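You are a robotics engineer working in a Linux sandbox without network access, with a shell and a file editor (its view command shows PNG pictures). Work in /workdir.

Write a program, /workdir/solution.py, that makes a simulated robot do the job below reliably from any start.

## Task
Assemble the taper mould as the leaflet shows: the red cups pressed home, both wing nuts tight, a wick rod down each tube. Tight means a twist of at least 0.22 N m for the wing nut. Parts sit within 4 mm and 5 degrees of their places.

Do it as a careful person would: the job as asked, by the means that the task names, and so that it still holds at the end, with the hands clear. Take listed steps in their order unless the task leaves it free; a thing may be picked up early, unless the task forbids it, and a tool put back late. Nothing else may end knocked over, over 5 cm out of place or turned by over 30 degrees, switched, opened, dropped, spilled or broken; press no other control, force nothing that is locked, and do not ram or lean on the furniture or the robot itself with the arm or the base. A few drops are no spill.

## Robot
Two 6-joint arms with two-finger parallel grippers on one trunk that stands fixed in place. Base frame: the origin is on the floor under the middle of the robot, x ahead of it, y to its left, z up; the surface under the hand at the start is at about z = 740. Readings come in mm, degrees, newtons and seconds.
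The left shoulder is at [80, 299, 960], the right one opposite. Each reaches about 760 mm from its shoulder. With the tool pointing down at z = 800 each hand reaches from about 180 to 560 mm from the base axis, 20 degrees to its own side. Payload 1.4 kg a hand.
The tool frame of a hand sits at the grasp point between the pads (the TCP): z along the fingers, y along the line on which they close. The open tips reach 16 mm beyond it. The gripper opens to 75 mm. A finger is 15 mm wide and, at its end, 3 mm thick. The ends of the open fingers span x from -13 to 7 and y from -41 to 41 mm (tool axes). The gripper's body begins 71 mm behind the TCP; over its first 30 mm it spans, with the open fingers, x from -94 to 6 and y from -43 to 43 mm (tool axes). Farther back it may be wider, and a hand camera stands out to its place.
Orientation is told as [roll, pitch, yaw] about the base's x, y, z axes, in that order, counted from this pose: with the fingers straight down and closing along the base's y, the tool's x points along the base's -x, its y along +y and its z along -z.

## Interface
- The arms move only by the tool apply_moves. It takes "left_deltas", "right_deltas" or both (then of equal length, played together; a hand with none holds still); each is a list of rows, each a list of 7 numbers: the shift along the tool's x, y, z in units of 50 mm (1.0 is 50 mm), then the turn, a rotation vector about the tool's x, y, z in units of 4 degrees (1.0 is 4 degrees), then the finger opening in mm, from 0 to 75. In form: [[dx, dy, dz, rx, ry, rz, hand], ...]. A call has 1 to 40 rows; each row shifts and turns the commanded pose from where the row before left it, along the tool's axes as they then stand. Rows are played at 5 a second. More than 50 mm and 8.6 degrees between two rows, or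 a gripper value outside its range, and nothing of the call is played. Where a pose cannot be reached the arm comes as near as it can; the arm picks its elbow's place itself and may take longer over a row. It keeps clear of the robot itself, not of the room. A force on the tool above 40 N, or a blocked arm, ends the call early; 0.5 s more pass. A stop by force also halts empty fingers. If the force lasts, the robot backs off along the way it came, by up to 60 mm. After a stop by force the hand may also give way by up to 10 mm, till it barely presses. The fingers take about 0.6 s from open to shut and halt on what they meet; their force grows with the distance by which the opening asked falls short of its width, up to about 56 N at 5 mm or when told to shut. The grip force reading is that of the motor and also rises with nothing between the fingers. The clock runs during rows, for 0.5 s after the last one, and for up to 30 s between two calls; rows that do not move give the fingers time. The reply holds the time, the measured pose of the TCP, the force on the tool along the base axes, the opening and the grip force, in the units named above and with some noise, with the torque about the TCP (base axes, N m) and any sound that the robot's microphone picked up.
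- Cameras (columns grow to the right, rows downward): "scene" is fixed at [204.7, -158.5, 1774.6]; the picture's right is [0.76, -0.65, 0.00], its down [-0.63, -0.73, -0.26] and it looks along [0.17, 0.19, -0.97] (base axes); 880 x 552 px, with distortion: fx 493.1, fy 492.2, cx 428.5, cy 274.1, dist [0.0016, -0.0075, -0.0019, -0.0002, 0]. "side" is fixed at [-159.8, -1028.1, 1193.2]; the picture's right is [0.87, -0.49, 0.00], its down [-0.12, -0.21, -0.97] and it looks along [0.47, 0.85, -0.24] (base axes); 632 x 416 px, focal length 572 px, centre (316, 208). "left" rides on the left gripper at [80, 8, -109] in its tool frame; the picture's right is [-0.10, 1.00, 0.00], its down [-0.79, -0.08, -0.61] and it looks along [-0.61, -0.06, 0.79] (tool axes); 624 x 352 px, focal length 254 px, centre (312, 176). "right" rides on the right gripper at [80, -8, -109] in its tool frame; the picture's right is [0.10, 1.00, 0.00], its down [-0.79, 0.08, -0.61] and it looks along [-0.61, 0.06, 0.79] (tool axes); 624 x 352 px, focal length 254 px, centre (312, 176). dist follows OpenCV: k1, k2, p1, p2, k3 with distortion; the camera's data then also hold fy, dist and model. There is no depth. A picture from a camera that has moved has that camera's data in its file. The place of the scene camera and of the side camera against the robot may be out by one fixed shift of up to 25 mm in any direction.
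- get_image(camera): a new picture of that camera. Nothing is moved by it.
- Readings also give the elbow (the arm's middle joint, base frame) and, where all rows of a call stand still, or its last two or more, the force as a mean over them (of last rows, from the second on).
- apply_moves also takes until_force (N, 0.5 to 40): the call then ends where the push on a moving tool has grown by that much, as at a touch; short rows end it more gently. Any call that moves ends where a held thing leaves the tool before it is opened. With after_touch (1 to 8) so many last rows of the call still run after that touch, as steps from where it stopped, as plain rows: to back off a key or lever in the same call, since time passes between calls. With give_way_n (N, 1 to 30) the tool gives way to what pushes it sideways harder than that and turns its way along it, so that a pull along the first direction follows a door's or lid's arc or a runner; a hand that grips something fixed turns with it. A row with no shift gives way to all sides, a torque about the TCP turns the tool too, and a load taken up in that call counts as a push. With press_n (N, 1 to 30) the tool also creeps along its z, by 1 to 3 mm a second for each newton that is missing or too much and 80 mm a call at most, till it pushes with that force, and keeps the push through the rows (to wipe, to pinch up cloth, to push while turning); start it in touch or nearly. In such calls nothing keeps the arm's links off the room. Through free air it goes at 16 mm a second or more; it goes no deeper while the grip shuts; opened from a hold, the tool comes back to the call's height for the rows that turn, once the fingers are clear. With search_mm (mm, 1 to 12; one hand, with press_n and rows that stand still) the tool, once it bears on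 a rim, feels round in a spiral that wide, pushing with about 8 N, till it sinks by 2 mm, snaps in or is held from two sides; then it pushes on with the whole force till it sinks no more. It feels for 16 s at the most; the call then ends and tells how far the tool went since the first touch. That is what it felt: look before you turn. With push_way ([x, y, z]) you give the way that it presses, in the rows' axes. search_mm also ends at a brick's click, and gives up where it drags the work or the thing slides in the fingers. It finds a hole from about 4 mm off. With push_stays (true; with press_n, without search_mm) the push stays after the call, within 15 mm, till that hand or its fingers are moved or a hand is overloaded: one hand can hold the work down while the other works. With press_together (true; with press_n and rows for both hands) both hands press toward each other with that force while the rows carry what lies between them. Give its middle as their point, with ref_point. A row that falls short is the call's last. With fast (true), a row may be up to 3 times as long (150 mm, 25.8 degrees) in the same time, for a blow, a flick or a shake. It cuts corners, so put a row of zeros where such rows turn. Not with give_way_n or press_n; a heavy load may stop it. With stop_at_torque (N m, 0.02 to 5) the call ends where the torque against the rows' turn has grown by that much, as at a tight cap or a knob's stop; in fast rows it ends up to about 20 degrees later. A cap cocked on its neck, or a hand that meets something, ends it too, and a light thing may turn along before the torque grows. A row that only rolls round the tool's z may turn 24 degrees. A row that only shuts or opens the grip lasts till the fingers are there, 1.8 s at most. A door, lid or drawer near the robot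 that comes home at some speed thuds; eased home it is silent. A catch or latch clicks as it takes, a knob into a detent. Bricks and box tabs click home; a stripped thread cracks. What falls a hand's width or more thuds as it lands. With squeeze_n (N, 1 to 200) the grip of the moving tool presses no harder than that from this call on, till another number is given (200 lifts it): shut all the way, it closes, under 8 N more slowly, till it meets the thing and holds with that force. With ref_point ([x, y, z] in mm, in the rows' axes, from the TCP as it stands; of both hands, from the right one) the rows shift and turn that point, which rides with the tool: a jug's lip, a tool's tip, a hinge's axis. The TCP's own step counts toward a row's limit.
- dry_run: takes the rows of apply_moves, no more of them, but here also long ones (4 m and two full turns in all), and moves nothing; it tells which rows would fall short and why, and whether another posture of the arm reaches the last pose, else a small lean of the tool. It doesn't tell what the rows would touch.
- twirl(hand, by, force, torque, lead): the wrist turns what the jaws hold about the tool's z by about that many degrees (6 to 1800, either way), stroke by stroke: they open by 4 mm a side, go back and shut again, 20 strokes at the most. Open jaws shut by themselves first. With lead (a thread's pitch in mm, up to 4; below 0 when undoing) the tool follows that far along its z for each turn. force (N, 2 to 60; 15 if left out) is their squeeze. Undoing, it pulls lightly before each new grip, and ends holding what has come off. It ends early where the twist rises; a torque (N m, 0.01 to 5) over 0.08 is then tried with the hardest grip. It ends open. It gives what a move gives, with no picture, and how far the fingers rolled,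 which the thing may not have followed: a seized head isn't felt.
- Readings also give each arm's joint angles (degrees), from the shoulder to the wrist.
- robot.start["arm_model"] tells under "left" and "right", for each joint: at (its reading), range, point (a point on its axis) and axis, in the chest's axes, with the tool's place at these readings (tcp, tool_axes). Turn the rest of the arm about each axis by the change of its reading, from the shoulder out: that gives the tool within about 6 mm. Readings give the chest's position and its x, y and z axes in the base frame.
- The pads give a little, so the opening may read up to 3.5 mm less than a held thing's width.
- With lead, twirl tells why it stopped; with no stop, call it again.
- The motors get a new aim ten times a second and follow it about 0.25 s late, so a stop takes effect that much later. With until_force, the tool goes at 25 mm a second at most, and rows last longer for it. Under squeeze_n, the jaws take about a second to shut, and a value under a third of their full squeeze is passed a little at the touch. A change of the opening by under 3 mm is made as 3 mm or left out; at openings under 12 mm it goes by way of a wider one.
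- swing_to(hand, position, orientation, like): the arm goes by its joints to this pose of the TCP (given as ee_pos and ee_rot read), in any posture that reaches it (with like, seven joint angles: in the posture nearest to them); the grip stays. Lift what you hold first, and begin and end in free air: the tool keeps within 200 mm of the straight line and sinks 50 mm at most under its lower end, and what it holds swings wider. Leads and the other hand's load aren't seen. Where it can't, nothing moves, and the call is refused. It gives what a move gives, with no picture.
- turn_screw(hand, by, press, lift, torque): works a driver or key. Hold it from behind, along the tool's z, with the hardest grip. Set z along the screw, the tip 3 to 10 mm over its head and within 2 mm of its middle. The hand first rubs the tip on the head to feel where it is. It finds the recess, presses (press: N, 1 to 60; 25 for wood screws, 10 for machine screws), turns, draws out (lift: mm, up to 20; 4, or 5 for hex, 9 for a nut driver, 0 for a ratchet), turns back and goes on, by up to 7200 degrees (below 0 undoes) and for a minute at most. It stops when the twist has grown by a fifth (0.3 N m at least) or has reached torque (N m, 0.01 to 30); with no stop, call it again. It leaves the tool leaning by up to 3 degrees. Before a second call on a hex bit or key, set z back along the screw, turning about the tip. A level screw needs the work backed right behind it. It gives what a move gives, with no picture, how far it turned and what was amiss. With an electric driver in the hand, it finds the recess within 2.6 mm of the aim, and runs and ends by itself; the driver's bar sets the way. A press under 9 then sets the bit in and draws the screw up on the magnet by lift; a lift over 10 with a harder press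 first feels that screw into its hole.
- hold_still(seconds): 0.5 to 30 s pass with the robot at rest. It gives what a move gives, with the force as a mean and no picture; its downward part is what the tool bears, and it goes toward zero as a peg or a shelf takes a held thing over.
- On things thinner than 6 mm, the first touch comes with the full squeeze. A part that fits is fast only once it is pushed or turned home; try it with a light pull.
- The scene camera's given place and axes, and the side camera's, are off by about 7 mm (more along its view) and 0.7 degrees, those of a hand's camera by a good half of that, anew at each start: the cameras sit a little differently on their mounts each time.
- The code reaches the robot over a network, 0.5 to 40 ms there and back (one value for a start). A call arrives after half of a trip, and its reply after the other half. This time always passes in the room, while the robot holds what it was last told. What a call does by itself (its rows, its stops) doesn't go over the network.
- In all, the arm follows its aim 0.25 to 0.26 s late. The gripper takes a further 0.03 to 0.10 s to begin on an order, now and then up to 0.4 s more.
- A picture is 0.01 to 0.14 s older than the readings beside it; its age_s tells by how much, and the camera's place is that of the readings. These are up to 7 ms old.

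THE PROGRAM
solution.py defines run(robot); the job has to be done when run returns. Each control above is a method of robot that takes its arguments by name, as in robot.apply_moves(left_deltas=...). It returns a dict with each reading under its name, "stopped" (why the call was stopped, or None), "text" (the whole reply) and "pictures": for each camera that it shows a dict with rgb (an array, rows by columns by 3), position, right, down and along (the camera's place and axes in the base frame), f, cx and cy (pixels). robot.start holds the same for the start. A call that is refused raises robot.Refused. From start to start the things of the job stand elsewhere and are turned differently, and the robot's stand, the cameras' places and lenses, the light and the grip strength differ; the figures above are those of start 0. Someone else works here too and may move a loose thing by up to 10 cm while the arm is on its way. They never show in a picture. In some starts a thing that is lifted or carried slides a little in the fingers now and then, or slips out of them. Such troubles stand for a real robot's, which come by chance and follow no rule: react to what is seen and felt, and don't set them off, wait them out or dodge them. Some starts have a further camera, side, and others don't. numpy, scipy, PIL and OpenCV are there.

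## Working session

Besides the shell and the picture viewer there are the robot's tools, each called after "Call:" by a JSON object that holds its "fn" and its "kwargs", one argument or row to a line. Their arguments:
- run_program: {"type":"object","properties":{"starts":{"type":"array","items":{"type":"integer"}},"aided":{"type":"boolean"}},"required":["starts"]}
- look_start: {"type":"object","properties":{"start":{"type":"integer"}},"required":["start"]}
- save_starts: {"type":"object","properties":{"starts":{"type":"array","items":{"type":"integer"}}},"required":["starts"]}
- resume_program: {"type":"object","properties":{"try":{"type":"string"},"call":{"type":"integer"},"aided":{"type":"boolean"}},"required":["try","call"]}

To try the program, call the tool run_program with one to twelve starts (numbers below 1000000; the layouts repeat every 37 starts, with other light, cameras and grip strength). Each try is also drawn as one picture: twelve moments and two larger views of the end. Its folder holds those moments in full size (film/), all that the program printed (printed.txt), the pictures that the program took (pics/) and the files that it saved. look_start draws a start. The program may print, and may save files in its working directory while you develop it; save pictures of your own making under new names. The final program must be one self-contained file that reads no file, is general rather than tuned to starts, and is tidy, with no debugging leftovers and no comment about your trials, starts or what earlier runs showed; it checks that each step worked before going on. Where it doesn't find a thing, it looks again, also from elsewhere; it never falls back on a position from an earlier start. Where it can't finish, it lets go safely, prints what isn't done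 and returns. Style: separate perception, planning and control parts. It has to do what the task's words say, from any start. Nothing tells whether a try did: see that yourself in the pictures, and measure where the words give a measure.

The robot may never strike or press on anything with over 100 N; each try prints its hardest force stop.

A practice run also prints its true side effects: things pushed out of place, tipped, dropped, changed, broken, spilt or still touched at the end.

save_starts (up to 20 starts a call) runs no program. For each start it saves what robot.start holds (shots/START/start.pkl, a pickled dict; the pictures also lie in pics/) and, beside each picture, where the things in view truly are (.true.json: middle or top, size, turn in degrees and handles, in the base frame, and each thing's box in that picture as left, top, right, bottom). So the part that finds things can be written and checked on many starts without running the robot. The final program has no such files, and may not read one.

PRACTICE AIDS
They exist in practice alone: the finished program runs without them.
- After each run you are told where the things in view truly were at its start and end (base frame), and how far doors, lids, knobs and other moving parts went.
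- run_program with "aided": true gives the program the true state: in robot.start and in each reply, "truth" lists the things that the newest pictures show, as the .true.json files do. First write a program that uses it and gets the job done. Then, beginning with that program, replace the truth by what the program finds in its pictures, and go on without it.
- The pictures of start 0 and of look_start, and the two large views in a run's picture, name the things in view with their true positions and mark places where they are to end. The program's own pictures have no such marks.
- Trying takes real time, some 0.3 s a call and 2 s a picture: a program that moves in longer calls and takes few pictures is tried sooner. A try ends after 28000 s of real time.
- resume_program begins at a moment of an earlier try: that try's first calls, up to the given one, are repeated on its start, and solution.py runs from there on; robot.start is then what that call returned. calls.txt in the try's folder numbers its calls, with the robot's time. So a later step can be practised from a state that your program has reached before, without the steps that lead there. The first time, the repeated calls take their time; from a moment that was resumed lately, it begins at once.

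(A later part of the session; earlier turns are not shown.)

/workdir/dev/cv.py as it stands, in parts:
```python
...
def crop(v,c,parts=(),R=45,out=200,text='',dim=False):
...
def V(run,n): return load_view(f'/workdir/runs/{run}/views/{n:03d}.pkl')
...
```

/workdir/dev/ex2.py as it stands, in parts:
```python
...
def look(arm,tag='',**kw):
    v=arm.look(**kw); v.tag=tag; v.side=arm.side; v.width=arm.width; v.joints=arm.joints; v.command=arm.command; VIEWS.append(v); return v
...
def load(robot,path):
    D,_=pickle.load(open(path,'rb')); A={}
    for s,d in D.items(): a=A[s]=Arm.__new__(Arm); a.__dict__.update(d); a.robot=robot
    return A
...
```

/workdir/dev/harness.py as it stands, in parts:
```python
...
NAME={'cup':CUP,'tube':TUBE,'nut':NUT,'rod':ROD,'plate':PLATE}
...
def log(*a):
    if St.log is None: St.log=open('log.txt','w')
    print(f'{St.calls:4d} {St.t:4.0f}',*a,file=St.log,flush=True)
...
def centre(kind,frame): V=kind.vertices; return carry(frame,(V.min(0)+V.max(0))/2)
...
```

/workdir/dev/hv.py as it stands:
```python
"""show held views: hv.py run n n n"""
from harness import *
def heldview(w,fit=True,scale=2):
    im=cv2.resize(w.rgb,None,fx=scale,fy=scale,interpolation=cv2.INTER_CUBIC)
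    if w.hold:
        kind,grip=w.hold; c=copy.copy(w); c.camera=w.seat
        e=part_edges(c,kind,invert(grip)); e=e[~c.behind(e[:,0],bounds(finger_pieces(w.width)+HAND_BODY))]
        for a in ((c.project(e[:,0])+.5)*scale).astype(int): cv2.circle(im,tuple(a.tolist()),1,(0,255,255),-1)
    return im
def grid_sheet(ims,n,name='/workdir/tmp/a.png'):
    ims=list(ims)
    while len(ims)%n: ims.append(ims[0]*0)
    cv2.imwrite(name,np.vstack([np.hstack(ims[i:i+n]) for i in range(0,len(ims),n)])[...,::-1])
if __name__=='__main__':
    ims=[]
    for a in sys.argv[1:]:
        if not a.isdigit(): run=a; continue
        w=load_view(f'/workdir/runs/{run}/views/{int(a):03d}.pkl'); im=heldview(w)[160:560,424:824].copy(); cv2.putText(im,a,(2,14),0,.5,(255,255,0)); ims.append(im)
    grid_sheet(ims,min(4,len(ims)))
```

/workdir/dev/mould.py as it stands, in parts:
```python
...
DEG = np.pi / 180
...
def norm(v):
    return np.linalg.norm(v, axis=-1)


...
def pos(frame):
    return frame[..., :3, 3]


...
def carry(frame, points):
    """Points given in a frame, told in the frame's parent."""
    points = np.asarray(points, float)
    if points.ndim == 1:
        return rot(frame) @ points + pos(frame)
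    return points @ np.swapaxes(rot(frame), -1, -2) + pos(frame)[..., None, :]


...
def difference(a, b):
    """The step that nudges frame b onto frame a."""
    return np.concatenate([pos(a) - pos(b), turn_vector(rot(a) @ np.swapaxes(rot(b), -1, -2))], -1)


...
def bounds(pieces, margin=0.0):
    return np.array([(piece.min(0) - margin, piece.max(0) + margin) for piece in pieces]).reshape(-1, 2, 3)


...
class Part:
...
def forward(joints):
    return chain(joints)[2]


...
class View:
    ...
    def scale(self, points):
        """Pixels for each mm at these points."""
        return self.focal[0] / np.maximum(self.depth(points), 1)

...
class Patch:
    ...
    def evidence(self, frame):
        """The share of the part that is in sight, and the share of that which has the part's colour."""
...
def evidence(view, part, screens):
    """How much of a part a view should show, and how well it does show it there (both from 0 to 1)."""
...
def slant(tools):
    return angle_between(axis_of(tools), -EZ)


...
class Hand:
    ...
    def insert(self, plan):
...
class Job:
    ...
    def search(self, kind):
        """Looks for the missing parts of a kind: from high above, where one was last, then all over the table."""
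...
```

```bash
cd /workdir; sed -n '109,113p' runs/022_start111/calls.txt | cut -c1-300; cat > dev/t32.py <<'EOF'
import sys; sys.path.insert(0,'/workdir/dev')
from harness import *
import re
for run in sys.argv[1:]:
    rec=pickle.load(open(f'/workdir/runs/{run}/rec.pkl','rb')); R={r[0]:r for r in rec}
    n=0
    for l in open(f'/workdir/runs/{run}/log.txt'):
        if 'heard: snap' in l or 'blocked' in l:
            c=int(l.split()[0]); n+=1
            if n>4: break
            print(run,l.strip()[:60])
            for k in range(c-3,c+1):
                if k in R:
                    _,t,side,cmd,j,b,F,M,w,tool=R[k]
                    if norm(F)>6 or k==c: print('   ',k,'lag',(cmd-j)/DEG,'tool lag',difference(forward(cmd),forward(j))/[1,1,1,DEG,DEG,DEG],'F',F,'M',(M*100).round(),f'sl {slant(tool)/DEG:.0f}',pos(tool))
EOF
python3 dev/t32.py 022_start111 022_start117 022_start112 022_start122 2>&1 | cut -c1-230
```

```text
109 211.7 s apply_moves
110 212.9 s apply_moves
111 214.8 s apply_moves
112 216.1 s apply_moves
113 217.0 s apply_moves
022_start111 56  110    !!  heard: snap
    54 lag [ 0.1  4.3  1.8 -3.5 -0.4  0.1] tool lag [ -8.    3.2 -40.2   0.8   2.5   0.2] F [-0.9  0.5 12.9] M [9. 4. 0.] sl 0 [  0.2  77.  797.2]
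    55 lag [ 0.   6.2  2.9 -5.3 -0.6  0.1] tool lag [-13.8   5.2 -59.4   1.1   3.6   0.2] F [-0.4  0.2 19.9] M [6. 4. 0.] sl 0 [ -0.   77.2 796.1]
    56 lag [ 0.   7.8  3.1 -6.  -0.8  0.1] tool lag [-18.7   6.7 -72.    1.5   4.7   0.2] F [ 2.  -1.2 25.5] M [8. 6. 0.] sl 0 [  0.1  77.7 794.5]
022_start111 84  156    !!  heard: snap
    82 lag [-0.1  4.4  1.6 -2.2 -2.3  0.1] tool lag [-15.    1.4 -42.4   0.3   4.4   0.2] F [-0.5 -0.1 14.4] M [-5.  0.  7.] sl 0 [ -0.9  26.  795.7]
    83 lag [-0.   6.4  2.9 -3.8 -3.7  0.1] tool lag [-23.9   3.3 -63.6   0.2   6.6   0.3] F [-1.5  1.2 18.8] M [-3. -1. -2.] sl 0 [ -1.5  25.5 794.8]
    84 lag [-0.1  8.   3.3 -4.5 -4.5  0.2] tool lag [-31.    4.5 -77.4   0.3   8.2   0.4] F [ 1.2 -0.2 25. ] M [-7.  8.  2.] sl 0 [ -1.4  26.5 793.1]
022_start111 111  215    !! stopped in row 4 (left hand): the arm was blo
    111 lag [0. 0. 0. 0. 0. 0.] tool lag [0. 0. 0. 0. 0. 0.] F [-0.5  2.5  2.2] M [-1.  0.  1.] sl 52 [ -5.5 -74.6 794.3]
022_start111 133  264    !! stopped in row 4 (left hand): the arm was blo
    133 lag [0. 0. 0. 0. 0. 0.] tool lag [0. 0. 0. 0. 0. 0.] F [-1.4  1.   1.7] M [ 3. -3.  3.] sl 52 [ -4.5 -73.9 794.5]
022_start117 53  102    !!  heard: snap
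    52 lag [ 0.1  4.7  2.3  0.3 -0.1  0. ] tool lag [-28.3  -9.5 -44.3  -2.5   6.9   0.1] F [ 0.4  0.9 12.2] M [-6.  1. -1.] sl 7 [ -5.6 -28.6 795.6]
    53 lag [ 0.   6.7  3.6  0.7 -0.2  0.1] tool lag [-44.2 -15.3 -62.4  -3.7  10.3   0.1] F [ 1.4  1.2 18.8] M [-9.  8. -2.] sl 7 [ -5.3 -28.1 793.3]
022_start117 86  165    !! stopped in row 4 (right hand): the arm was blo
    84 lag [-0.   4.6  2.8  7.4  1.3  0.1] tool lag [-58.8 -26.5 -54.6  -5.8  13.7   0.5] F [ 1.1  0.2 13.7] M [-7.  3. -3.] sl 30 [ -6.7  24.5 795.3]
    85 lag [ 0.   6.8  4.3 10.9  2.1  0.1] tool lag [-90.2 -40.3 -74.3  -8.4  20.4   0.7] F [ 1.4  1.4 17.7] M [-8. -4.  0.] sl 29 [ -8.3  23.8 793.1]
    86 lag [0. 0. 0. 0. 0. 0.] tool lag [0. 0. 0. 0. 0. 0.] F [-0.2 -1.1  5.6] M [-1.  5. -1.] sl 31 [ -3.   25.9 798.1]
022_start117 107  197    !! stopped in row 4 (right hand): the arm was bl
    105 lag [-0.1  4.4  3.2  7.2  1.5  0.2] tool lag [-59.7 -27.4 -54.4  -5.8  13.7   0.7] F [ 2.3  0.4 10.5] M [ 2.  0. -1.] sl 30 [ -7.8  26.8 795.3]
    106 lag [ 0.1  6.5  4.6 10.5  2.3  0.1] tool lag [-90.4 -40.  -72.9  -8.3  20.2   0.9] F [ 2.1  0.4 17.7] M [ 1. -2.  2.] sl 29 [ -9.8  24.2 792.2]
    107 lag [0. 0. 0. 0. 0. 0.] tool lag [0. 0. 0. 0. 0. 0.] F [-0.9 -1.2  7.5] M [-3.  6. -2.] sl 31 [ -3.5  26.7 798. ]
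022_start117 123  221    !! stopped in row 4 (right hand): the arm was bl
    121 lag [0.1 4.9 3.  7.2 1.5 0. ] tool lag [-61.  -26.8 -57.4  -5.8  14.1   0.6] F [ 0.4  0.6 15.5] M [ 2.  3. -2.] sl 30 [ -6.7  25.3 795. ]
    122 lag [ 0.1  7.2  4.1 10.8  2.4  0. ] tool lag [-90.8 -39.9 -75.8  -8.3  20.6   0.8] F [ 1.4  1.  18.9] M [ 3. -2. -1.] sl 29 [ -9.8  24.1 791.8]
    123 lag [0. 0. 0. 0. 0. 0.] tool lag [0. 0. 0. 0. 0. 0.] F [-0.8 -0.1  7. ] M [-3.  8.  3.] sl 31 [ -3.5  26.6 797.8]
022_start112 63  124    !!  heard: snap
    60 lag [-0.   4.3  2.2  1.  -0.5  0.1] tool lag [-28.1  11.2 -42.3   2.7   7.    0. ] F [ 1.2 -0.1 10.7] M [ 6. -1.  0.] sl 8 [ -1.7  79.1 795. ]
    61 lag [ 0.1  6.5  3.5  1.3 -0.8  0.1] tool lag [-43.5  18.2 -62.4   3.9  10.6   0.2] F [ 1.  -0.2 18.7] M [ 2. -2.  0.] sl 7 [ -3.1  77.6 793.3]
    62 lag [ 0.   8.   4.1  1.5 -1.1  0.1] tool lag [-54.3  21.6 -74.9   4.7  12.8   0.1] F [ 1.5 -0.6 22.3] M [ 0. -2.  0.] sl 7 [ -4.4  79.4 790.9]
    63 lag [ 0.1  9.   5.   1.5 -1.3  0.2] tool lag [-64.2  25.6 -84.5   5.3  14.7   0.2] F [ 0.8 -0.4 26.3] M [  2. -17.   4.] sl 7 [ -4.7  79.3 789.2]
022_start112 103  202    !! stopped in row 4 (left hand): the arm was blo
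    100 lag [-0.   7.4  4.   3.8 -0.2  0.2] tool lag [-57.3  30.9 -73.    7.2  13.3   0.2] F [ 1.4 -0.8 19.7] M [13.  9. -1.] sl 13 [ -7.6  31.1 792.7]
    101 lag [-0.   8.7  5.2  4.4 -0.3  0.3] tool lag [-71.8  38.7 -85.3   8.7  16.2   0.3] F [ 1.5 -0.7 23.1] M [11.  4.  3.] sl 13 [ -8.7  31.9 790.3]
    102 lag [ 0.   9.7  5.5  5.7 -0.4  0.2] tool lag [-83.1  45.5 -90.5   9.9  18.5   0.2] F [ 1.1 -1.7 25.2] M [ 7.  9. -1.] sl 12 [-10.6  31.4 784.5]
    103 lag [0. 0. 0. 0. 0. 0.] tool lag [0. 0. 0. 0. 0. 0.] F [ 0.1 -0.1  7.1] M [4. 1. 0.] sl 14 [ -4.4  28.1 795.5]
022_start112 143  303    !! stopped in row 4 (left hand): the arm was blo
    140 lag [-0.   7.4  4.1  4.1 -0.3  0.2] tool lag [-59.9  32.2 -74.1   7.4  13.8   0.1] F [ 0.7 -0.7 19.8] M [ 5. 11.  5.] sl 14 [ -6.1  30.6 791.8]
    141 lag [-0.   9.   4.7  5.2 -0.3  0.2] tool lag [-73.8  39.8 -85.6   9.   16.8   0.2] F [ 2.2 -1.  25.3] M [ 6. 15. -4.] sl 13 [ -8.2  31.4 788.8]
    142 lag [ 0.   9.8  5.8  5.8 -0.3  0.3] tool lag [-85.1  46.5 -92.1  10.2  18.8   0.2] F [ 2.3 -1.7 27.5] M [10. 15.  1.] sl 13 [ -9.9  31.4 784.5]
    143 lag [0. 0. 0. 0. 0. 0.] tool lag [0. 0. 0. 0. 0. 0.] F [0.8 0.5 8.2] M [ 7. 15. -2.] sl 15 [ -2.6  28.  793.2]
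022_start112 175  356    !! stopped in row 4 (left hand): the arm was blo
    173 lag [-0.   3.8  3.   4.8  0.7  0. ] tool lag [-41.2  29.4 -49.1   7.    9.3   0.2] F [ 0.6 -1.4 11.7] M [-6. -7. -3.] sl 22 [ -7.  -21.6 792. ]
    174 lag [0.1 6.3 3.9 7.9 0.7 0. ] tool lag [-65.   46.6 -71.3  10.7  14.8   0.3] F [ 1.6 -0.3 20. ] M [-9. -6. -2.] sl 21 [-10.8 -21.8 788.1]
    175 lag [0. 0. 0. 0. 0. 0.] tool lag [0. 0. 0. 0. 0. 0.] F [0.3 0.1 4.5] M [ 4. 24.  3.] sl 23 [ -4.9 -23.7 793.4]
022_start122 62  114    !!  heard: snap
    59 lag [-0.1  3.4  1.9 -1.9 -0.5  0.1] tool lag [-11.6  -8.9 -29.9  -2.1   2.7   0.1] F [ 1.1  1.4 14.4] M [1. 2. 2.] sl 0 [  0.2 -77.9 795.5]
    60 lag [-0.1  5.2  2.9 -3.  -0.7  0.2] tool lag [-18.5 -13.5 -45.4  -3.1   4.1   0.1] F [ 1.2  1.8 19.1] M [-1.  5. -2.] sl 0 [  0.  -78.3 794.5]
    61 lag [ 0.   6.7  3.2 -3.4 -0.9  0.2] tool lag [-23.9 -16.6 -55.7  -4.    5.2   0.3] F [-0.5  0.9 23. ] M [-4.  2.  1.] sl 0 [  0.1 -79.4 793.4]
    62 lag [-0.   7.5  3.9 -3.9 -1.   0.3] tool lag [-28.5 -20.3 -63.2  -4.6   6.    0.2] F [ 0.1  1.4 25.8] M [-6.  1.  2.] sl 0 [ -0.2 -78.4 791.8]
022_start122 94  166    !!  heard: snap
    92 lag [ 0.1  4.4  1.9 -3.3  0.   0.1] tool lag [ -8.8   6.5 -40.1   1.7   2.4   0.2] F [ 1.1 -0.9 14.5] M [-3.  5.  1.] sl 0 [ -0.6  78.  796.7]
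    93 lag [ 0.   6.4  2.9 -5.  -0.   0.1] tool lag [-14.2   9.8 -58.    2.4   3.5   0.2] F [-0.4  1.3 21.3] M [ 2. -3. -2.] sl 0 [ -0.9  78.3 795.9]
    94 lag [ 0.   7.8  3.3 -6.  -0.   0.1] tool lag [-17.7  12.1 -69.4   2.8   4.2   0.1] F [ 0.3 -0.3 25.5] M [-7. 13.  0.] sl 0 [ -1.8  78.9 794.1]
022_start122 134  231    !!  heard: snap
    132 lag [-0.1  4.4  1.8 -3.1  0.1  0.1] tool lag [ -8.    6.1 -42.4   2.1   2.3   0. ] F [-0.4  0.3 12.6] M [-1.  1.  0.] sl 0 [ -0.8  26.2 796.6]
    133 lag [-0.   6.6  2.8 -4.6  0.2  0.1] tool lag [-13.   11.2 -62.9   3.1   3.5   0.1] F [-0.5  0.3 20.6] M [-2.  2. -1.] sl 0 [ -2.   25.  795.7]
    134 lag [-0.1  8.2  3.1 -5.4  0.3  0.2] tool lag [-17.7  14.5 -76.5   4.    4.4   0. ] F [ 1.2  0.  24.4] M [-1. 10. -1.] sl 0 [ -1.3  26.  794.2]
022_start122 167  287    !!  heard: snap
    165 lag [ 0.   4.6  1.9 -0.1 -0.7  0.2] tool lag [-18.1  15.7 -44.9   4.1   5.    0.1] F [ 3.2 -1.  13.9] M [2. 2. 0.] sl 8 [ -2.5 -26.7 797.4]
    166 lag [-0.   7.1  2.8 -0.1 -1.1  0.2] tool lag [-29.1  24.6 -66.5   6.2   7.6   0.1] F [-0.3 -0.1 20.9] M [ 1. -5.  0.] sl 8 [ -2.4 -26.  796.1]
    167 lag [-0.1  8.1  4.5 -0.9 -1.2  0.3] tool lag [-37.4  32.  -80.7   7.6   9.1   0.2] F [ 0.6  0.6 23.8] M [-4.  0.  2.] sl 8 [ -2.5 -25.8 794.5]
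```

```bash
cd /workdir; cat dev/src/g_workspace.py dev/src/f_parts.py
```

```text
# ======================================================================================================
# Perception: what is known of the table
# ======================================================================================================


class Workspace:
    """The parts that lie about or sit in the mould, kept up to date from every picture."""

    def __init__(self, board, random):
        self.random, self.platform = random, carry(invert(board), PLATFORM)
        self.parts, self.held, self.leaflet, self.views, self.mat_colours = [], None, None, [], {}
        self.lost = {kind: MAT_TOP * EZ for kind in KINDS}  # where to begin a search that is due

    def loose(self, kind):
        return [part for part in self.parts if part.kind is kind and part.place is None]

    def mounted(self, kind):
        return {part.place: part for part in self.parts if part.kind is kind and part.place is not None}

    def missing(self, kind):
        return sum(part.kind is kind for part in self.parts + [self.held] if part) < kind.count

    def lose(self, part):
        self.lost[part.kind] = part.middle
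        if part in self.parts:
            self.parts.remove(part)

    def pieces(self, but=None):
        return [piece for part in self.parts if part is not but for piece in part.pieces]

    def pieces_in_mould(self):
        return [piece for part in self.parts if part.place is not None for piece in part.pieces]

    def screens(self, but=None):
        return np.r_[FIXED_SCREENS, bounds(self.pieces(but), -1)]

    def prepare(self, view, camera):
        """Readies a view for judging colours. Tells whether that worked."""
        colour = mat_colour(view)
        view.mat_colour = self.mat_colours[camera] = self.mat_colours.get(camera) if colour is None else colour
        if view.mat_colour is not None and self.leaflet is None:
            self.leaflet = find_leaflet(view)
        view.hide((self.leaflet or []) + [self.platform], 4)
        return view.mat_colour is not None

    def disturb(self, part):
        """Forgets the pictures so far, as a part may have moved since."""
        self.views, part.views, part.sharp = [], [], False

    def take_in(self, view):
        """Drops the parts that a new view belies, and adds those that it shows besides."""
        self.views = self.views[-15:] + [view]
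        for part in [part for part in self.parts if part.place is None]:
            share, quality = evidence(view, part, self.screens(part))
            closest = all(view.scale(part.middle) > 1.2 * other.scale(part.middle) for other in part.views)
            if share > 0.6 and quality < (0.5 if closest else 0.4 if view.scale(part.middle) > 1.1 else 0.15):
                self.lose(part)
            elif share > 0.5 and quality > 0.4:
                self._add_view(part, view)
        self._consider(Part(PLATE, resting_plate()), view)
        for frame in standing_rods(view):
            self._consider(Part(ROD, frame), view)
        for kind in KINDS:
            if self._expects(kind):
                self._seek(kind, view)
        for frame in standing_tubes(view):
            self._consider(Part(TUBE, frame), view)

    def _expects(self, kind):
        """Whether a further part of a kind may lie about. One that seems to be known may yet prove a mistake."""
        held = self.held is not None and self.held.kind is kind
        return self.missing(kind) if kind is PLATE else len(self.mounted(kind)) + held < kind.count

    def _seek(self, kind, view):
        tried = []
        for _ in range(10):
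            known = self.pieces() + POSTS + [BASE, BLOCK] * (kind in (TUBE, PLATE))
            fresh = [pixel for pixel in blobs(view, kind, known) if all(norm(pixel - old) > 3 for old in tried)]
            if not fresh:
                return
            tried.append(fresh[0])
            frame = search_pose(kind, [view], pos(view.camera), view.ray(fresh[0]), self.screens(), self.random)
            self._consider(Part(kind, frame), view)

    def _consider(self, part, view):
        if not self._expects(part.kind) or any(norm(other.middle - part.middle) < 20 for other in self.parts):
            return
        share, quality = evidence(view, part, self.screens())
        if share > 0.35 and quality > 0.5:
            for other in self.views:
                share, quality = evidence(other, part, self.screens())
                if other is view or (share > 0.5 and quality > 0.4):
                    self._add_view(part, other)
            turn_top_up(part)
            self.parts.append(part)

    @staticmethod
    def _add_view(part, view):
        """Keeps the three views that tell most: close ones, and those from other sides."""
        left, part.views, part.sharp = part.views + [view], [], False
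        while left and len(part.views) < 3:
            def worth(candidate):
                apart = [angle_between(pos(candidate.camera) - part.middle, pos(kept.camera) - part.middle)
                         for kept in part.views]
                return candidate.scale(part.middle) * (0.4 + min(apart + [0.6]))
            part.views.append(left.pop(int(np.argmax([worth(candidate) for candidate in left]))))

    def confirm(self, part, view):
        """Checks in a view that a part sits in its place."""
        if view is not None:
            part.views = [view]
            if part.kind in (NUT, ROD):
                frames = part.frame @ pose(about(EZ, np.arange(-40, 41, 4) * DEG))
                scores = Patch(view, part.kind, part.middle, self.screens(part)).scores(frames)
                part.frame = frames[(scores - 0.2 * abs(np.arange(-10, 11))).argmax()]
            part.check = evidence(view, part, self.screens(part)), fit_part(part, spread(2, 3), self.screens(part))
            part.views = []

    def sharpen(self, part):
        """Finds a loose part's pose as well as its views allow."""
        kind, screens, before = part.kind, self.screens(part), part.frame
        if part.sharp or not part.views:
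            return
        if not (stands(part, TUBE) or stands(part, ROD) or kind is PLATE):
            eye = pos(part.views[0].camera)
            part.frame = search_pose(kind, part.views, eye, part.middle - eye, screens, self.random)
        resting = kind is not NUT and unrest(kind, part.frame) < 9 * DEG
        if resting:
            part.frame = lowered(kind, levelled(kind, part.frame))
        doubt = spread((3, 3, 0.3), (0.2, 0.2, 8)) if resting else spread((2, 2, 1.5), 8)
        part.frame = aligned(kind, part.frame, before)
        part.frame, part.sharp = aligned(kind, fit_part(part, doubt, screens).frame, before), True
        if kind is CUP:
            turn_top_up(part)
# ======================================================================================================
# Perception: the parts
# ======================================================================================================

WORK_AREA = np.array([(-250, -480), (250, 480)])
LEAFLET = corners((-2, -210, 0), (4, 210, 297))
TUBE_RIM, CUP_BORE = 11.1, 13.3


def mat_colour(view):
    """The mat's log colour in this view; None if too little of it shows."""
    points, signs = colour_marks()
    points = points[(signs > 0) & view.shows(points)]
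    return np.median(np.log(view.sample(view.rgb, view.project(points)) + 12.0), 0) if len(points) > 25 else None


def likeness(view, kind):
    """For each pixel, from -50 to 100, how well its colour, set against the mat's, suits a kind of part."""
    if not view.likenesses:
        tints = cv2.GaussianBlur(np.log(view.rgb + np.float32(12)), (0, 0), 0.7) - np.float32(view.mat_colour)
        red, yellow, light = tints[..., 0] - tints[..., 1], tints[..., 1] - tints[..., 2], tints[..., 2]
        metal = np.min([(light - 0.25) / 2, 0.34 - red, 0.05 - yellow, 0.3 + yellow], 0)
        brass = np.minimum(yellow - 0.33, 0.75 - red)
        margins = {CUP.name: red - 0.66, NUT.name: brass, ROD.name: -0.3 - yellow, TUBE.name: metal, PLATE.name: metal}
        view.likenesses = {name: np.clip(margin * 1500, -50, 100).astype(np.int8) for name, margin in margins.items()}
    return view.likenesses[kind.name]


def find_leaflet(view):
    """The leaflet that leans behind the board, as a list of pieces."""
    x, y, yaw = grid(np.arange(175, 280, 5.0), np.arange(-200, 201, 8.0), np.arange(-16, 17, 4) * DEG)
    frames = pose(about(EZ, yaw) @ about(EY, 25 * DEG), np.c_[x, y, np.full(len(x), TABLE_TOP)])
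    along, up = grid(np.r_[-230, -218, np.linspace(-202, 202, 13), 218, 230], [-20, -8, 8, 20, 50, 80])
    points = carry(frames, np.c_[np.minimum(up, 0), along, np.maximum(up, 0)])
    signs = np.where((abs(along) < 210) & (up > 0), 1, -1)
    scores = (view.sample(likeness(view, PLATE), view.project(points)) > 0) * view.shows(points) @ signs
    return [carry(frames[scores.argmax()], LEAFLET)] if scores.max() > 0.3 * (signs > 0).sum() else []


def ground(points):
    """The height of what a part would lie on at these points."""
    height = np.full(points.shape[:-1], TABLE_TOP, np.float32)
    x, y = points[..., 0], points[..., 1]
    for low, high in bounds([BOARD, BASE, BLOCK, RACK] + RESTS):
        if x.max() > low[0] and x.min() < high[0] and y.max() > low[1] and y.min() < high[1]:
            inset = np.minimum(np.minimum(x - low[0], high[0] - x), np.minimum(y - low[1], high[1] - y))
            height = np.maximum(height, np.minimum(high[2], low[2] + 40 * (inset - 1.5)))
    return height


def lowered(kind, frames):
    """The poses, raised or lowered till the part touches the ground."""
    points = carry(frames, kind.wires)
    return shifted(frames, (ground(points) - points[..., 2]).max(-1)[..., None] * EZ)


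def level_around(kind, middle):
    ring = middle + (kind.radius + 4) * heading(np.arange(12) * np.pi / 6)
    return np.ptp(ground(np.r_[ring, (ring + middle) / 2])) < 1


class Patch:
    """The part of a picture round a place, in coarse cells, for trying many poses of a part at once."""

    def __init__(self, view, kind, middle, screens):
        self.view, self.kind = view, kind
        self.side = 2 * int((1.2 * kind.radius + 10) / kind.grain)
        self.cell = kind.grain * view.scale(middle)
        self.origin = view.project(middle) - self.cell * self.side / 2
        pixels = self.origin + self.cell * (np.stack(grid(*[np.arange(self.side)] * 2), 1) + 0.5)
        points = pos(view.camera) + view.ray(pixels) * view.depth(middle)
        near = screens[(screens[:, 0] < points.max(0) + 250).all(1) & (screens[:, 1] > points.min(0) - 250).all(1)]
        self.open = (view.shows_pixels(pixels) & ~view.behind(points, near)).astype(np.float32)
        self.values = view.sample(likeness(view, kind), pixels) * self.open / np.float32(100)
        if kind is ROD:
            self.values = np.maximum(self.values, view.sample(likeness(view, NUT), pixels) * self.open / 300)
        self.weight = np.clip(self.cell / 2, 0.2, 2)

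    def covered(self, frames, points):
        to_camera = (invert(self.view.camera) @ frames).astype(np.float32)
        seen = carry(to_camera, points)
        shift = self.view.centre - self.origin + self.view.lens_shift_at(self.origin)
        cells = (seen[..., :2] / np.maximum(seen[..., 2:], 1) * np.float32(self.view.focal / self.cell)
                 + np.float32(shift / self.cell))
        cells = np.clip(cells, 0, self.side - 1).astype(np.int32)
        covered = np.zeros((len(frames), self.side ** 2), np.float32)
        covered[np.arange(len(frames))[:, None], cells[..., 0] * self.side + cells[..., 1]] = 1
        return covered

    def scores(self, frames):
        batches = np.array_split(frames, len(frames) // 100 + 1)
        return np.concatenate([self.covered(batch, self.kind.skin) @ self.values for batch in batches])

    def evidence(self, frame):
        """The share of the part that is in sight, and the share of that which has the part's colour."""
        points = self.kind.skin
        covered = self.covered(frame[None], points[points[:, 2] > -15] if self.kind is ROD else points)[0]
        inner, outer = (cv2.dilate(covered.reshape(self.side, -1), np.ones((n, n))).ravel() for n in (5, 9))
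        filled, spilt = (cells @ (self.values > 0.34) / max(cells @ self.open, 1) for cells in (covered, outer - inner))
        return covered @ self.open / covered.sum(), filled - spilt * (2 if self.kind is TUBE else 0.5)


def rim_evidence(view, centres, screens=None, axes=np.eye(3)):
    """For tube rims at these centres: the share in sight, and how well a thin bright ring shows there."""
    spokes = heading(np.arange(16) * np.pi / 8) @ axes.T
    light = view.cue(BRIGHT)
    rings = [centres[:, None] + radius * spokes for radius in (TUBE_RIM, TUBE_RIM - 4, TUBE_RIM + 4)]
    rim, inner, outer = (cv2.remap(light, view.project(ring).astype(np.float32), None, cv2.INTER_LINEAR)
                         for ring in rings)
    seen = view.shows(rings[0]) & view.shows(rings[2]) & (unit(pos(view.camera) - rings[0]) @ axes[:, 2] > 0.5)
    if screens is not None:
        seen &= ~view.behind(rings[0].reshape(-1, 3), screens).reshape(seen.shape)
    ridge = np.clip((rim - np.maximum(inner, outer)) / 0.2, -0.5, 1)
    ridge[view.sample(likeness(view, CUP), view.project(rings[0])) > 0] = 0
    return seen.mean(1), 1.2 * (ridge * seen).sum(1) / np.maximum(seen.sum(1), 1)


def standing_tubes(view):
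    """Poses at which a view shows the rim of a tube that stands on the mat, the clearest first."""
    top = MAT_TOP + 82
    light = view.cue(BRIGHT)
    ridges = (cv2.morphologyEx(light, cv2.MORPH_TOPHAT, np.ones((3 + 2 * int(2 * view.scale(top * EZ)),) * 2)) > 0.15)
    x, y = grid(np.arange(-170, 190, 1.5), np.arange(-400, 400, 1.5))
    floor, shape = np.c_[x, y, np.full(len(x), top)], (len(np.unique(x)), -1)
    marked = (view.sample(ridges, view.project(floor)) & view.shows(floor)).reshape(shape).astype(np.float32)
    ring = (abs(norm(np.stack(np.mgrid[-9:10, -9:10], -1)) * 1.5 - TUBE_RIM) < 1.0).astype(np.float32)
    votes = cv2.filter2D(marked, -1, ring / ring.sum()).ravel()
    centres = floor[np.argsort(-votes)[:min(4000, (votes > 0.25).sum())]]
    frames = []
    if len(centres):
        share, quality = rim_evidence(view, centres)
        quality = quality * (share > 0.75)
        while quality.max() > 0.5 and len(frames) < 8:
            best = centres[quality.argmax()]
            frames.append(pose(position=best - 41 * EZ))
            quality[norm(centres - best) < 20] = 0
    return frames


def racked_rod(x, yaw=np.pi / 2):
    return pose(about(EZ, yaw), (x, RACK[:, 1].mean(), MAT_TOP - ROD.vertices[:, 2].min()))


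def resting_plate():
    return pose(about(EZ, np.pi / 2), np.concatenate(RESTS).mean(0) * (1, 0, 0) + (RESTS[0][:, 2].max() + 4) * EZ)


def standing_rods(view):
    """The poses that suit a view best for rods in the holes of the rack."""
    frames = []
    for x in RACK_HOLES:
        turned = racked_rod(x, np.arange(0, 180, 10) * DEG)
        if view.shows(pos(turned[0])):
            frames.append(turned[Patch(view, ROD, pos(turned[0]), FIXED_SCREENS).scores(turned).argmax()])
    return frames


def stands(part, kind):
    return part.kind is kind and part.tilt < 25 * DEG


def evidence(view, part, screens):
    """How much of a part a view should show, and how well it does show it there (both from 0 to 1)."""
    if view.depth(part.middle) < 50 or norm(view.project(part.middle) - view.centre) > norm(view.size):
        return 0.0, 0.0
    findings = [] if stands(part, TUBE) else [Patch(view, part.kind, part.middle, screens).evidence(part.frame)]
    if part.kind is TUBE:
        end = part.frame @ pose(about(EX, np.pi * (axis_of(part.frame) @ (pos(view.camera) - part.middle) < 0)))
        x, y = grid(*[np.arange(-2, 2.1, 1.0)] * 2)
        share, quality = rim_evidence(view, carry(end, np.c_[x, y, np.full(len(x), 41)]), screens, rot(end))
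        findings.append((share.mean(), quality.max()))
    return max(findings, key=lambda finding: finding[1] * (finding[0] > 0.5))


def blobs(view, kind, known):
    """The middle pixels of the patches of a kind's colour that no known piece explains, the largest first."""
    mask = view.paint(((likeness(view, kind) > 0) & (view.free > 0)).astype(np.uint8), known, 0, 2)
    if view.scale(MAT_TOP * EZ + pos(view.camera) * (1, 1, 0)) > 0.8:
        mask = cv2.morphologyEx(mask, cv2.MORPH_OPEN, np.ones((3, 3)))
    _, _, stats, pixels = cv2.connectedComponentsWithStats(mask)
    places = view.at_height(pixels, MAT_TOP + 10)
    sizes = stats[:, cv2.CC_STAT_AREA] / view.scale(places) ** 2 / (len(kind.skin) * (0.7 * kind.grain) ** 2 / 4)
    inside = ((places[:, :2] > WORK_AREA[0]) & (places[:, :2] < WORK_AREA[1])).all(1)
    order = [i for i in np.argsort(-np.minimum(sizes, 1)) if i and inside[i] and 0.12 < sizes[i] < 6]
    return pixels[order[:8]]


def attitudes(kind, any_way):
    """Orientations to try for a part: as it rests on level ground, or leaning in any way."""
    yaws = about(EZ, np.arange(0, 360, 15 if kind is not PLATE else 5) * DEG)
    resting = np.concatenate([yaws @ swing(up, EZ) for up in kind.rests[kind is TUBE:]])
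    if not any_way:
        return resting
    yaw, tilt, spin = grid(np.arange(0, 360, 24) * DEG, np.arange(25, 160, 22) * DEG,
                           np.arange(0, 1 if kind.round else 180, 22.5) * DEG)
    return np.r_[resting, about(EZ, yaw) @ about(EX, tilt) @ about(EZ, spin)]


def nearest_rest(kind, frames):
    """For each pose, the direction that would point up if the part settled, in the board's frame."""
    ups = rot(frames)[..., 2, :]
    rests = np.r_[kind.rests, np.array(kind.rests) * (-1, -1, 1 if kind is NUT else -1)] + 0 * ups[..., None, :]
    if kind.round:
        rests[..., 1, :] = unit(ups * (1, 1, 0) + 1e-6 * EX)
    nearest = np.take_along_axis(rests, (rests * ups[..., None, :]).sum(-1).argmax(-1)[..., None, None], -2)
    return (rot(frames) @ np.swapaxes(nearest, -1, -2))[..., 0]


def unrest(kind, frames):
    return angle_between(nearest_rest(kind, frames), EZ)


def levelled(kind, frame):
    middle, rotation = carry(frame, kind.middle), swing(nearest_rest(kind, frame), EZ) @ rot(frame)
    return pose(rotation, middle - rotation @ kind.middle)


def hollowness(view, frames):
    """For the end of a cup that faces the camera: how much darker it is inside its rim, and how well it shows.

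    The latter is negative where that end is the one that should be closed.
    """
    facing = (unit(pos(view.camera) - pos(frames)) * axis_of(frames)).sum(-1)
    end = 15 * np.sign(facing)[:, None, None] * axis_of(frames)[:, None]
    spokes = heading(np.arange(16) * np.pi / 8)
    rim, bore = (carry(frames, ring) + end for ring in (14.3 * spokes, np.r_[10.5 * spokes, 6 * spokes[::2]]))
    seen = (view.shows(rim) & (view.sample(likeness(view, CUP), view.project(rim)) > 0)).mean(1)
    rim, bore = (np.log(view.sample(view.rgb, view.project(ring))[..., 0] + 12.0) for ring in (rim, bore))
    step = np.percentile(rim, 30, axis=1) - np.percentile(bore, 15, axis=1)
    return np.clip(step / 0.5, 0, 1), np.sign(facing) * np.clip((abs(facing) - 0.25) / 0.3, 0, 1) * seen ** 2


def search_pose(kind, views, ray_origin, ray, screens, random):
    """The pose, on the ground and near a ray, at which a part suits the colours in the views best."""
    def onto_ray(frames):
        for _ in range(2):
            middles = carry(frames, kind.middle)
            on_ray = ray_origin + ray * ((middles[:, 2] - ray_origin[2]) / ray[2])[:, None]
            frames = lowered(kind, shifted(frames, on_ray - middles))
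        return frames

    def rate(frames):
        scores = sum(patch.weight * patch.scores(frames) for patch in patches)
        for patch in patches * (kind is CUP):
            step, shown = hollowness(patch.view, frames)
            scores += 20 * patch.weight * step * np.maximum(shown, 0) * (axis_of(frames)[:, 2] > 0.5)
        middles = carry(frames, kind.middle)
        unlikely = 0.08 * np.minimum(unrest(kind, frames) / (12 * DEG), 1) + 0.01 * (middles[:, 2] - ground(middles))
        return scores - abs(scores) * unlikely

    rough = ray_origin + ray * (MAT_TOP + 5 - ray_origin[2]) / ray[2]
    any_way = kind is NUT or (kind is CUP and not level_around(kind, rough))
    frames = onto_ray(lowered(kind, pose(attitudes(kind, any_way), rough)))
    middle = np.median(carry(frames, kind.middle), 0)
    patches = [Patch(view, kind, middle, screens) for view in views]
    scores = rate(frames)
    for size in (1.0, 0.8, 0.6, 0.4, 0.25):
        kept = np.argsort(-scores)[:int(4 + 20 * size ** 2)]
        parents = frames[np.resize(kept, 120)]
        steps = random.normal(size=(120, 6)) * size * np.r_[4, 4, 0, np.full(3, min(10, 220 / kind.radius) * DEG)]
        steps[:, 3:5] *= any_way * (random.random((120, 1)) < 0.6)
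        children = nudged(parents, steps)
        children = shifted(children, steps[:, :3] + carry(parents, kind.middle) - carry(children, kind.middle))
        children = lowered(kind, children)
        frames, scores = np.r_[frames[kept], children], np.r_[scores[kept], rate(children)]
    return frames[scores.argmax()]


def turn_top_up(part):
    """Makes the open end of a cup, or the upper end of a tube, its top."""
    votes = axis_of(part.frame)[2] + 0.1
    if part.kind is CUP:
        findings = [(*hollowness(view, part.frame[None]), view.scale(part.middle)) for view in part.views]
        seen = sum((2 * step[0] - 1) * shown[0] * scale ** 2 for step, shown, scale in findings)
        votes = 1e-3 * votes + (seen if abs(seen) > part.assurance else part.assurance)
        part.assurance = min(abs(votes), 1.0)
    part.frame = part.frame @ pose(about(EX, np.pi * (part.kind.round and votes < 0)))


def part_edges(view, kind, frame):
    """The edges that a part with this pose shows in a view."""
    pieces = [carry(frame, piece) for piece in kind.pieces]
    end = np.sign(axis_of(frame) @ (pos(view.camera) - pos(frame)))
    upper = frame if end > 0 else frame @ pose(about(EX, np.pi))
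    facing = abs(unit(pos(view.camera) - carry(upper, kind.vertices[:, 2].max() * EZ)) @ axis_of(frame)) > 0.3
    edges = [silhouette_edges(view, pieces[:2] if kind is ROD else pieces, kind.colour)]
    if kind is CUP and end > 0 and facing:
        edges.append(moved_edges(frame, circle_edges(15 * EZ, CUP_BORE, HOLE_IN_WOOD)))
    if kind is TUBE and facing:
        rims = np.r_[circle_edges(41 * EZ, 12, BRIGHT, 32), circle_edges(41 * EZ, 10.2, -np.array(BRIGHT), 32)]
        edges = edges * int(abs(axis_of(frame)[2]) < 0.5) + [moved_edges(upper, rims)]
    if kind is PLATE:
        holes = [circle_edges((x, 0, 4), 13.3, DARK) for x in SOCKETS]
        edges.append(moved_edges(upper, np.concatenate(holes)))
    return np.concatenate(edges)


def fit_part(part, doubt, screens, reaches=(5, 3, 2)):
    """Refines a part's pose on the edges in its views."""
    def outline(view, frame):
        edges = part_edges(view, part.kind, frame)
        return edges[~view.behind(edges[:, 0], screens)]

    return fit_pose(part.views, outline, part.frame, doubt, reaches)


def aligned(kind, frame, like):
    """Of the poses that look the same for a kind of part, the nearest to another."""
    if kind.round and axis_of(frame) @ axis_of(like) < 0:
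        frame = frame @ pose(about(EX, np.pi))
    if kind.round:
        return pose(swing(axis_of(like), axis_of(frame)) @ rot(like), pos(frame))
    return frame @ pose(about(EZ, np.pi * (frame[:3, 0] @ like[:3, 0] < 0)))


def fit_held(view, seat, kind, frame, opening):
    """The pose of a held part in the tool's frame, which is thought to be the given one."""
    close = copy.copy(view)
    close.camera, close.free = seat, np.ones_like(view.free)
    part, screens = Part(kind, frame, [close]), bounds(finger_pieces(opening) + HAND_BODY)
    return fit_part(part, spread((1.2, 0.6, 1.2), (1.0, 2.0, 1.0)), screens, (6, 3, 2))
```

```bash
cd /workdir; cat dev/src/b_shapes.py; cat dev/cv.py
```

```text
# ======================================================================================================
# Shapes: the board, the parts and the hand, as convex pieces given by their vertices
# ======================================================================================================


def cylinder(radius, low, high, centre=(0, 0), sides=32):
    ring = radius * heading(np.arange(sides) * 2 * np.pi / sides) + (*centre, 0)
    return np.r_[ring + low * EZ, ring + high * EZ]


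def slab(outline, thickness):
    """A flat piece with this outline in x and z."""
    return np.array([(x, y, z) for x, z in outline for y in (-thickness / 2, thickness / 2)], float)


def mirrored(outline):
    return [(-x, z) for x, z in outline]


def faces(piece):
    """The planes round a piece; a point's height over them is negative inside."""
    return np.unique(ConvexHull(piece).equations.round(4), axis=0)


def skin(pieces, step):
    """Points that lie about a step apart just under the surface."""
    points = []
    for piece in pieces:
        low, high, planes = piece.min(0), piece.max(0), faces(piece)
        counts = np.ceil((high - low) / step)
        inner = np.stack(grid(*(a + (np.arange(n) + 0.5) * (b - a) / n for a, b, n in zip(low, high, counts))), 1)
        height = (inner @ planes[:, :3].T + planes[:, 3]).max(1)
        points.append(inner[(height <= 0) & (height > -step)])
    return np.concatenate(points)


def wireframe(pieces, step):
    """Points along the edges of the pieces, at most a step apart."""
    points = []
    for piece in pieces:
        hull = ConvexHull(piece)
        for face, (triangle, neighbours) in enumerate(zip(hull.simplices, hull.neighbors)):
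            for corner, other in enumerate(neighbours):
                if other > face and norm(hull.equations[face] - hull.equations[other]) > 1e-6:
                    a, b = piece[np.delete(triangle, corner)]
                    points.append(np.linspace(a, b, int(norm(b - a) / step) + 2))
    return np.unique(np.concatenate(points).round(2), axis=0)


def bounds(pieces, margin=0.0):
    return np.array([(piece.min(0) - margin, piece.max(0) + margin) for piece in pieces]).reshape(-1, 2, 3)


TABLE_TOP, MAT_TOP, BASE_TOP, BLOCK_TOP, POST_TOP, STUD_TOP = 740.0, 753.0, 767.0, 777.0, 845.0, 871.0
THREAD_START, THREAD_END, THREAD_PITCH = 866.0, 858.3, 1.25  # heights of a nut's hub
SOCKETS, STUDS, RACK_HOLES = (-78.0, -26.0, 26.0, 78.0), (-132.0, 132.0), (-96.0, -26.0, 44.0, 116.0)
BOARD = corners((-150, -380, TABLE_TOP), (170, 380, MAT_TOP))
MAT = corners((-145, -375, TABLE_TOP), (165, 375, MAT_TOP - 0.8))
BASE = corners((-39.6, -149.6, MAT_TOP), (39.6, 149.6, BASE_TOP - 0.8))
BLOCK = corners((-28, -110, BASE_TOP), (28, 110, BLOCK_TOP))
RACK = corners((-114.7, -333, MAT_TOP), (129.7, -307, 798))
RESTS = [corners((94, y - 5, MAT_TOP), (160, y + 5, 767)) for y in (-102, 102)]
PEGS = [(x, 320, 8.5, 772) for x in (-95, -25, 45, 115)] + [(x, -225, 3, 762) for x in (-39, 59)]
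POSTS = [cylinder(radius, BASE_TOP, top, (0, y), 12) for y in STUDS for radius, top in ((8, POST_TOP), (4, STUD_TOP))]

# Colour contrasts: weights of log R, G, B whose sum is lower on the thing than round it.
GREEN, OFF_GREEN, RED, BLUE = (2, -2, 0), (-1, 2, -1), (-1, 1, 0), (1, 0, -1)
BRASS, WOOD, DARK, BRIGHT = (-0.5, -0.5, 1), (-2, 2, 0), (0.4, 0.4, 0.4), (0, 0, -0.8)
LIT_WOOD, HOLE_IN_WOOD = (-0.8, 0, 0), (0.8, 0, 0)


@dataclass(eq=False)
class Kind:
    """A kind of part. Its z is the axis that points up in the finished mould."""

    name: str
    count: int
    colour: tuple
    pieces: list
    rests: list  # the directions of the part that can point up when it lies on something level
    round: bool = False  # alike at any turn about z; the others are alike after half a turn
    grain: float = 3.0  # the size of the smallest features that tell its pose
    coloured: float = 0.94  # the share of its width that shows its colour; a tube's sides mirror the table

    def __post_init__(self):
        self.vertices = np.concatenate(self.pieces)
        shown = [piece * (self.coloured, self.coloured, 1) for piece in self.pieces]
        self.skin = skin(shown, 0.7 * self.grain).astype(np.float32)
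        self.wires = wireframe(self.pieces, 6).astype(np.float32)
        self.middle = self.skin.mean(0)
        self.radius = norm(self.vertices - self.middle).max()


@dataclass(eq=False)
class Part:
    kind: Kind
    frame: np.ndarray
    views: list = field(default_factory=list)  # the latest pictures that show it where it is
    place: int = None  # the number of its place, once it is in the mould
    sharp: bool = False  # whether its pose has been fitted to these views
    assurance: float = 0.0  # how sure it is which end of a cup is the open one, up to 1
    tight: bool = False  # whether a nut on its stud has been tightened

    @property
    def middle(self):
        return carry(self.frame, self.kind.middle)

    @property
    def pieces(self):
        return [carry(self.frame, piece) for piece in self.kind.pieces]

    @property
    def tilt(self):
        return angle_between(axis_of(self.frame), EZ)


WING = [(7.9, -2.9), (14.9, 0.2), (18.95, 8.1), (17, 15.4), (11.7, 14.2), (7.3, 6.2)]
HUB = np.r_[cylinder(8.4, -5.3, 0, sides=20)[:20], cylinder(7.2, 0, 6.3, sides=20)[20:]]
FLAG, FLAG_TAB = [(14.9, -7), (14.9, 4.6), (9, 10.65)], [(10.6, -7), (4.9, -14.3)]
PLATE_OUTLINE = [(i * x, j * y) for x, y in ((150, 17), (145, 22)) for i in (-1, 1) for j in (-1, 1)]

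CUP = Kind("cup", 4, RED, [cylinder(16, -15, 15)], [EZ, EX], round=True)
TUBE = Kind("tube", 4, BRIGHT, [cylinder(12, -41, 41)], [EZ, EX], round=True, coloured=0.65)
PLATE = Kind("guide plate", 1, BRIGHT, [np.array([(x, y, z) for x, y in PLATE_OUTLINE for z in (-4.0, 4.0)])], [EZ],
             grain=8.0, coloured=1.0)
NUT = Kind("wing nut", 2, BRASS, [HUB, slab(WING, 3.1), slab(mirrored(WING), 3.1)],
           unit([EZ, (0, 0.875, -0.485), (0.27, 0.96, -0.09), (-0.27, 0.96, -0.09)]), grain=2.0, coloured=1.0)
ROD = Kind("wick rod", 4, BLUE, [slab(FLAG + mirrored(FLAG), 5.5), slab(FLAG_TAB + mirrored(FLAG_TAB), 5),
                                 cylinder(1.5, -103.3, -14, sides=8)], [EY], grain=2.5)
KINDS = (PLATE, CUP, ROD, NUT, TUBE)

# A finger by its levels from the tip on: z, the x of its back, its thickness. Its front is flat.
FINGER_LEVELS = ((16, -3, 2.5), (12.5, -7.5, 3), (-12, -30, 7.5), (-50, -64, 25), (-71, -88, 25))
FINGER_FRONT = 6.0
FINGER_PAD = np.array([(x, 0, z) for z, back, _ in FINGER_LEVELS[:3] for x in (back, FINGER_FRONT)])
FINGER_OUTLINE = np.array([(6.18, 21.56, -46), (6.09, 7.54, -12.35), (5.8, 2.94, 14.57), (5.3, 0.35, 16.48),
                           (-7.43, -0.46, 12.56), (-44.06, 1.66, -28)])
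HAND_BODY = [corners((-94, -43, -90), (6, 43, -68)), cylinder(32, -196, -90, (-44, 0), 10)]
WIDE_OPEN = 75.0


def finger_pieces(opening):
    return [np.array([(x, side * (opening / 2 + y), z) for z, back, thickness in levels
                      for x in (back, FINGER_FRONT) for y in (0, thickness)])
            for side in (1, -1) for levels in (FINGER_LEVELS[:3], FINGER_LEVELS[2:])]


def hand_pieces(opening):
    return finger_pieces(opening) + HAND_BODY


def camera_pieces(seat):
    housing = carry(seat, corners((-14, -14, -26), (14, 14, 1)))
    return [housing, np.r_[corners((-20, -7, -124), (-18, 7, -108)), carry(seat, corners((-7, 0, -26), (7, 8, -12)))]]


PLATFORM = corners((-250, -420, 810), (160, 420, 893))


def link_pieces(shoulder, points):
    """Rough boxes round the arm's links, from the points of its joints."""
    cube, joints = corners((-38, -38, -38), (38, 38, 38)), carry(shoulder, points)
    return [np.r_[cube + a, cube + b] for a, b in zip(joints[1:4], joints[2:5])] + [1.6 * cube + joints[4]]
"""crop views round a point or truth kind: cv.py run x y z R n n n"""
from hv import *
def crop(v,c,parts=(),R=45,out=200,text='',dim=False):
    p=v.project(np.array(c,float)); k=out/(2*R*v.scale(np.array(c,float)))
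    M=np.array([[k,0,out/2-k*p[0]],[0,k,out/2-k*p[1]]]); src=v.rgb.copy()
    if dim: src[v.free==0]//=2
    im=cv2.warpAffine(src,M,(out,out),flags=cv2.INTER_CUBIC)
    for kind,frame in parts:
        e=part_edges(v,kind,frame); q=v.project(e[:,0])@M[:,:2].T+M[:,2]
        for a in q.round().astype(int):
            if (a>=0).all() and (a<out).all(): im[a[1],a[0]]=(0,255,255)
    cv2.putText(im,text,(2,12),0,.4,(255,255,0)); return im
def V(run,n): return load_view(f'/workdir/runs/{run}/views/{n:03d}.pkl')
if __name__=='__main__':
    run=sys.argv[1]; *c,R=map(float,sys.argv[2:6])
    grid_sheet([crop(V(run,int(n)),c,R=R,text=n) for n in sys.argv[6:]],min(7,len(sys.argv)-6))
```

```bash
cd /workdir/dev; cat hv.py | head -30; cat > lose.py <<'EOF'
"""lose.py run... : crops of views in which parts were dropped"""
from cv import *
import re
tiles=[]
for run in sys.argv[2:]:
    L=open(f'/workdir/runs/{run}/log.txt').read().split('\n'); seen=[]
    for i,l in enumerate(L):
        m=re.search(r'LOSE (\w+) \[([^\]]*)\] tilt (\d+)',l)
        if not m or not re.search(sys.argv[1],l): continue
        nxt=next((x for x in L[i+1:i+5] if 'LOSE' not in x),'')
        k=re.search(r'look(\d+)',nxt)
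        if not k: continue
        c=np.array(m[2].split(),float); n=int(k[1]); v=V(run,n)
        if any(norm(c-a)<2 and norm(pos(v.camera)-b)<10 for a,b in seen): continue
        seen.append((c,pos(v.camera)))
        prev=V(run,n-1).parts if n else []
        kind=NAME[m[1]]; P=[(kk,f) for kk,f,_ in prev if kk is kind and norm(centre(kk,f)-c)<12]
        e=''
        if P:
            scr=np.r_[FIXED_SCREENS,bounds([carry(f,p) for kk,f,_ in prev if f is not P[0][1] for p in kk.pieces],-1)]
            e=' %.2f %.2f'%evidence(v,Part(*P[0]),scr)
        tiles.append(crop(v,c,P[:1],R=65,out=220,text=f'{run[-3:]}:{n}{e} s{v.scale(c):.1f}',dim=True))
grid_sheet(tiles[:28],7)
EOF
python3 lose.py 'tube.*err' 022_start127 022_start113 022_start122
```

```text
"""show held views: hv.py run n n n"""
from harness import *
def heldview(w,fit=True,scale=2):
    im=cv2.resize(w.rgb,None,fx=scale,fy=scale,interpolation=cv2.INTER_CUBIC)
    if w.hold:
        kind,grip=w.hold; c=copy.copy(w); c.camera=w.seat
        e=part_edges(c,kind,invert(grip)); e=e[~c.behind(e[:,0],bounds(finger_pieces(w.width)+HAND_BODY))]
        for a in ((c.project(e[:,0])+.5)*scale).astype(int): cv2.circle(im,tuple(a.tolist()),1,(0,255,255),-1)
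    return im
def grid_sheet(ims,n,name='/workdir/tmp/a.png'):
    ims=list(ims)
    while len(ims)%n: ims.append(ims[0]*0)
    cv2.imwrite(name,np.vstack([np.hstack(ims[i:i+n]) for i in range(0,len(ims),n)])[...,::-1])
if __name__=='__main__':
    ims=[]
    for a in sys.argv[1:]:
        if not a.isdigit(): run=a; continue
        w=load_view(f'/workdir/runs/{run}/views/{int(a):03d}.pkl'); im=heldview(w)[160:560,424:824].copy(); cv2.putText(im,a,(2,14),0,.5,(255,255,0)); ims.append(im)
    grid_sheet(ims,min(4,len(ims)))
```

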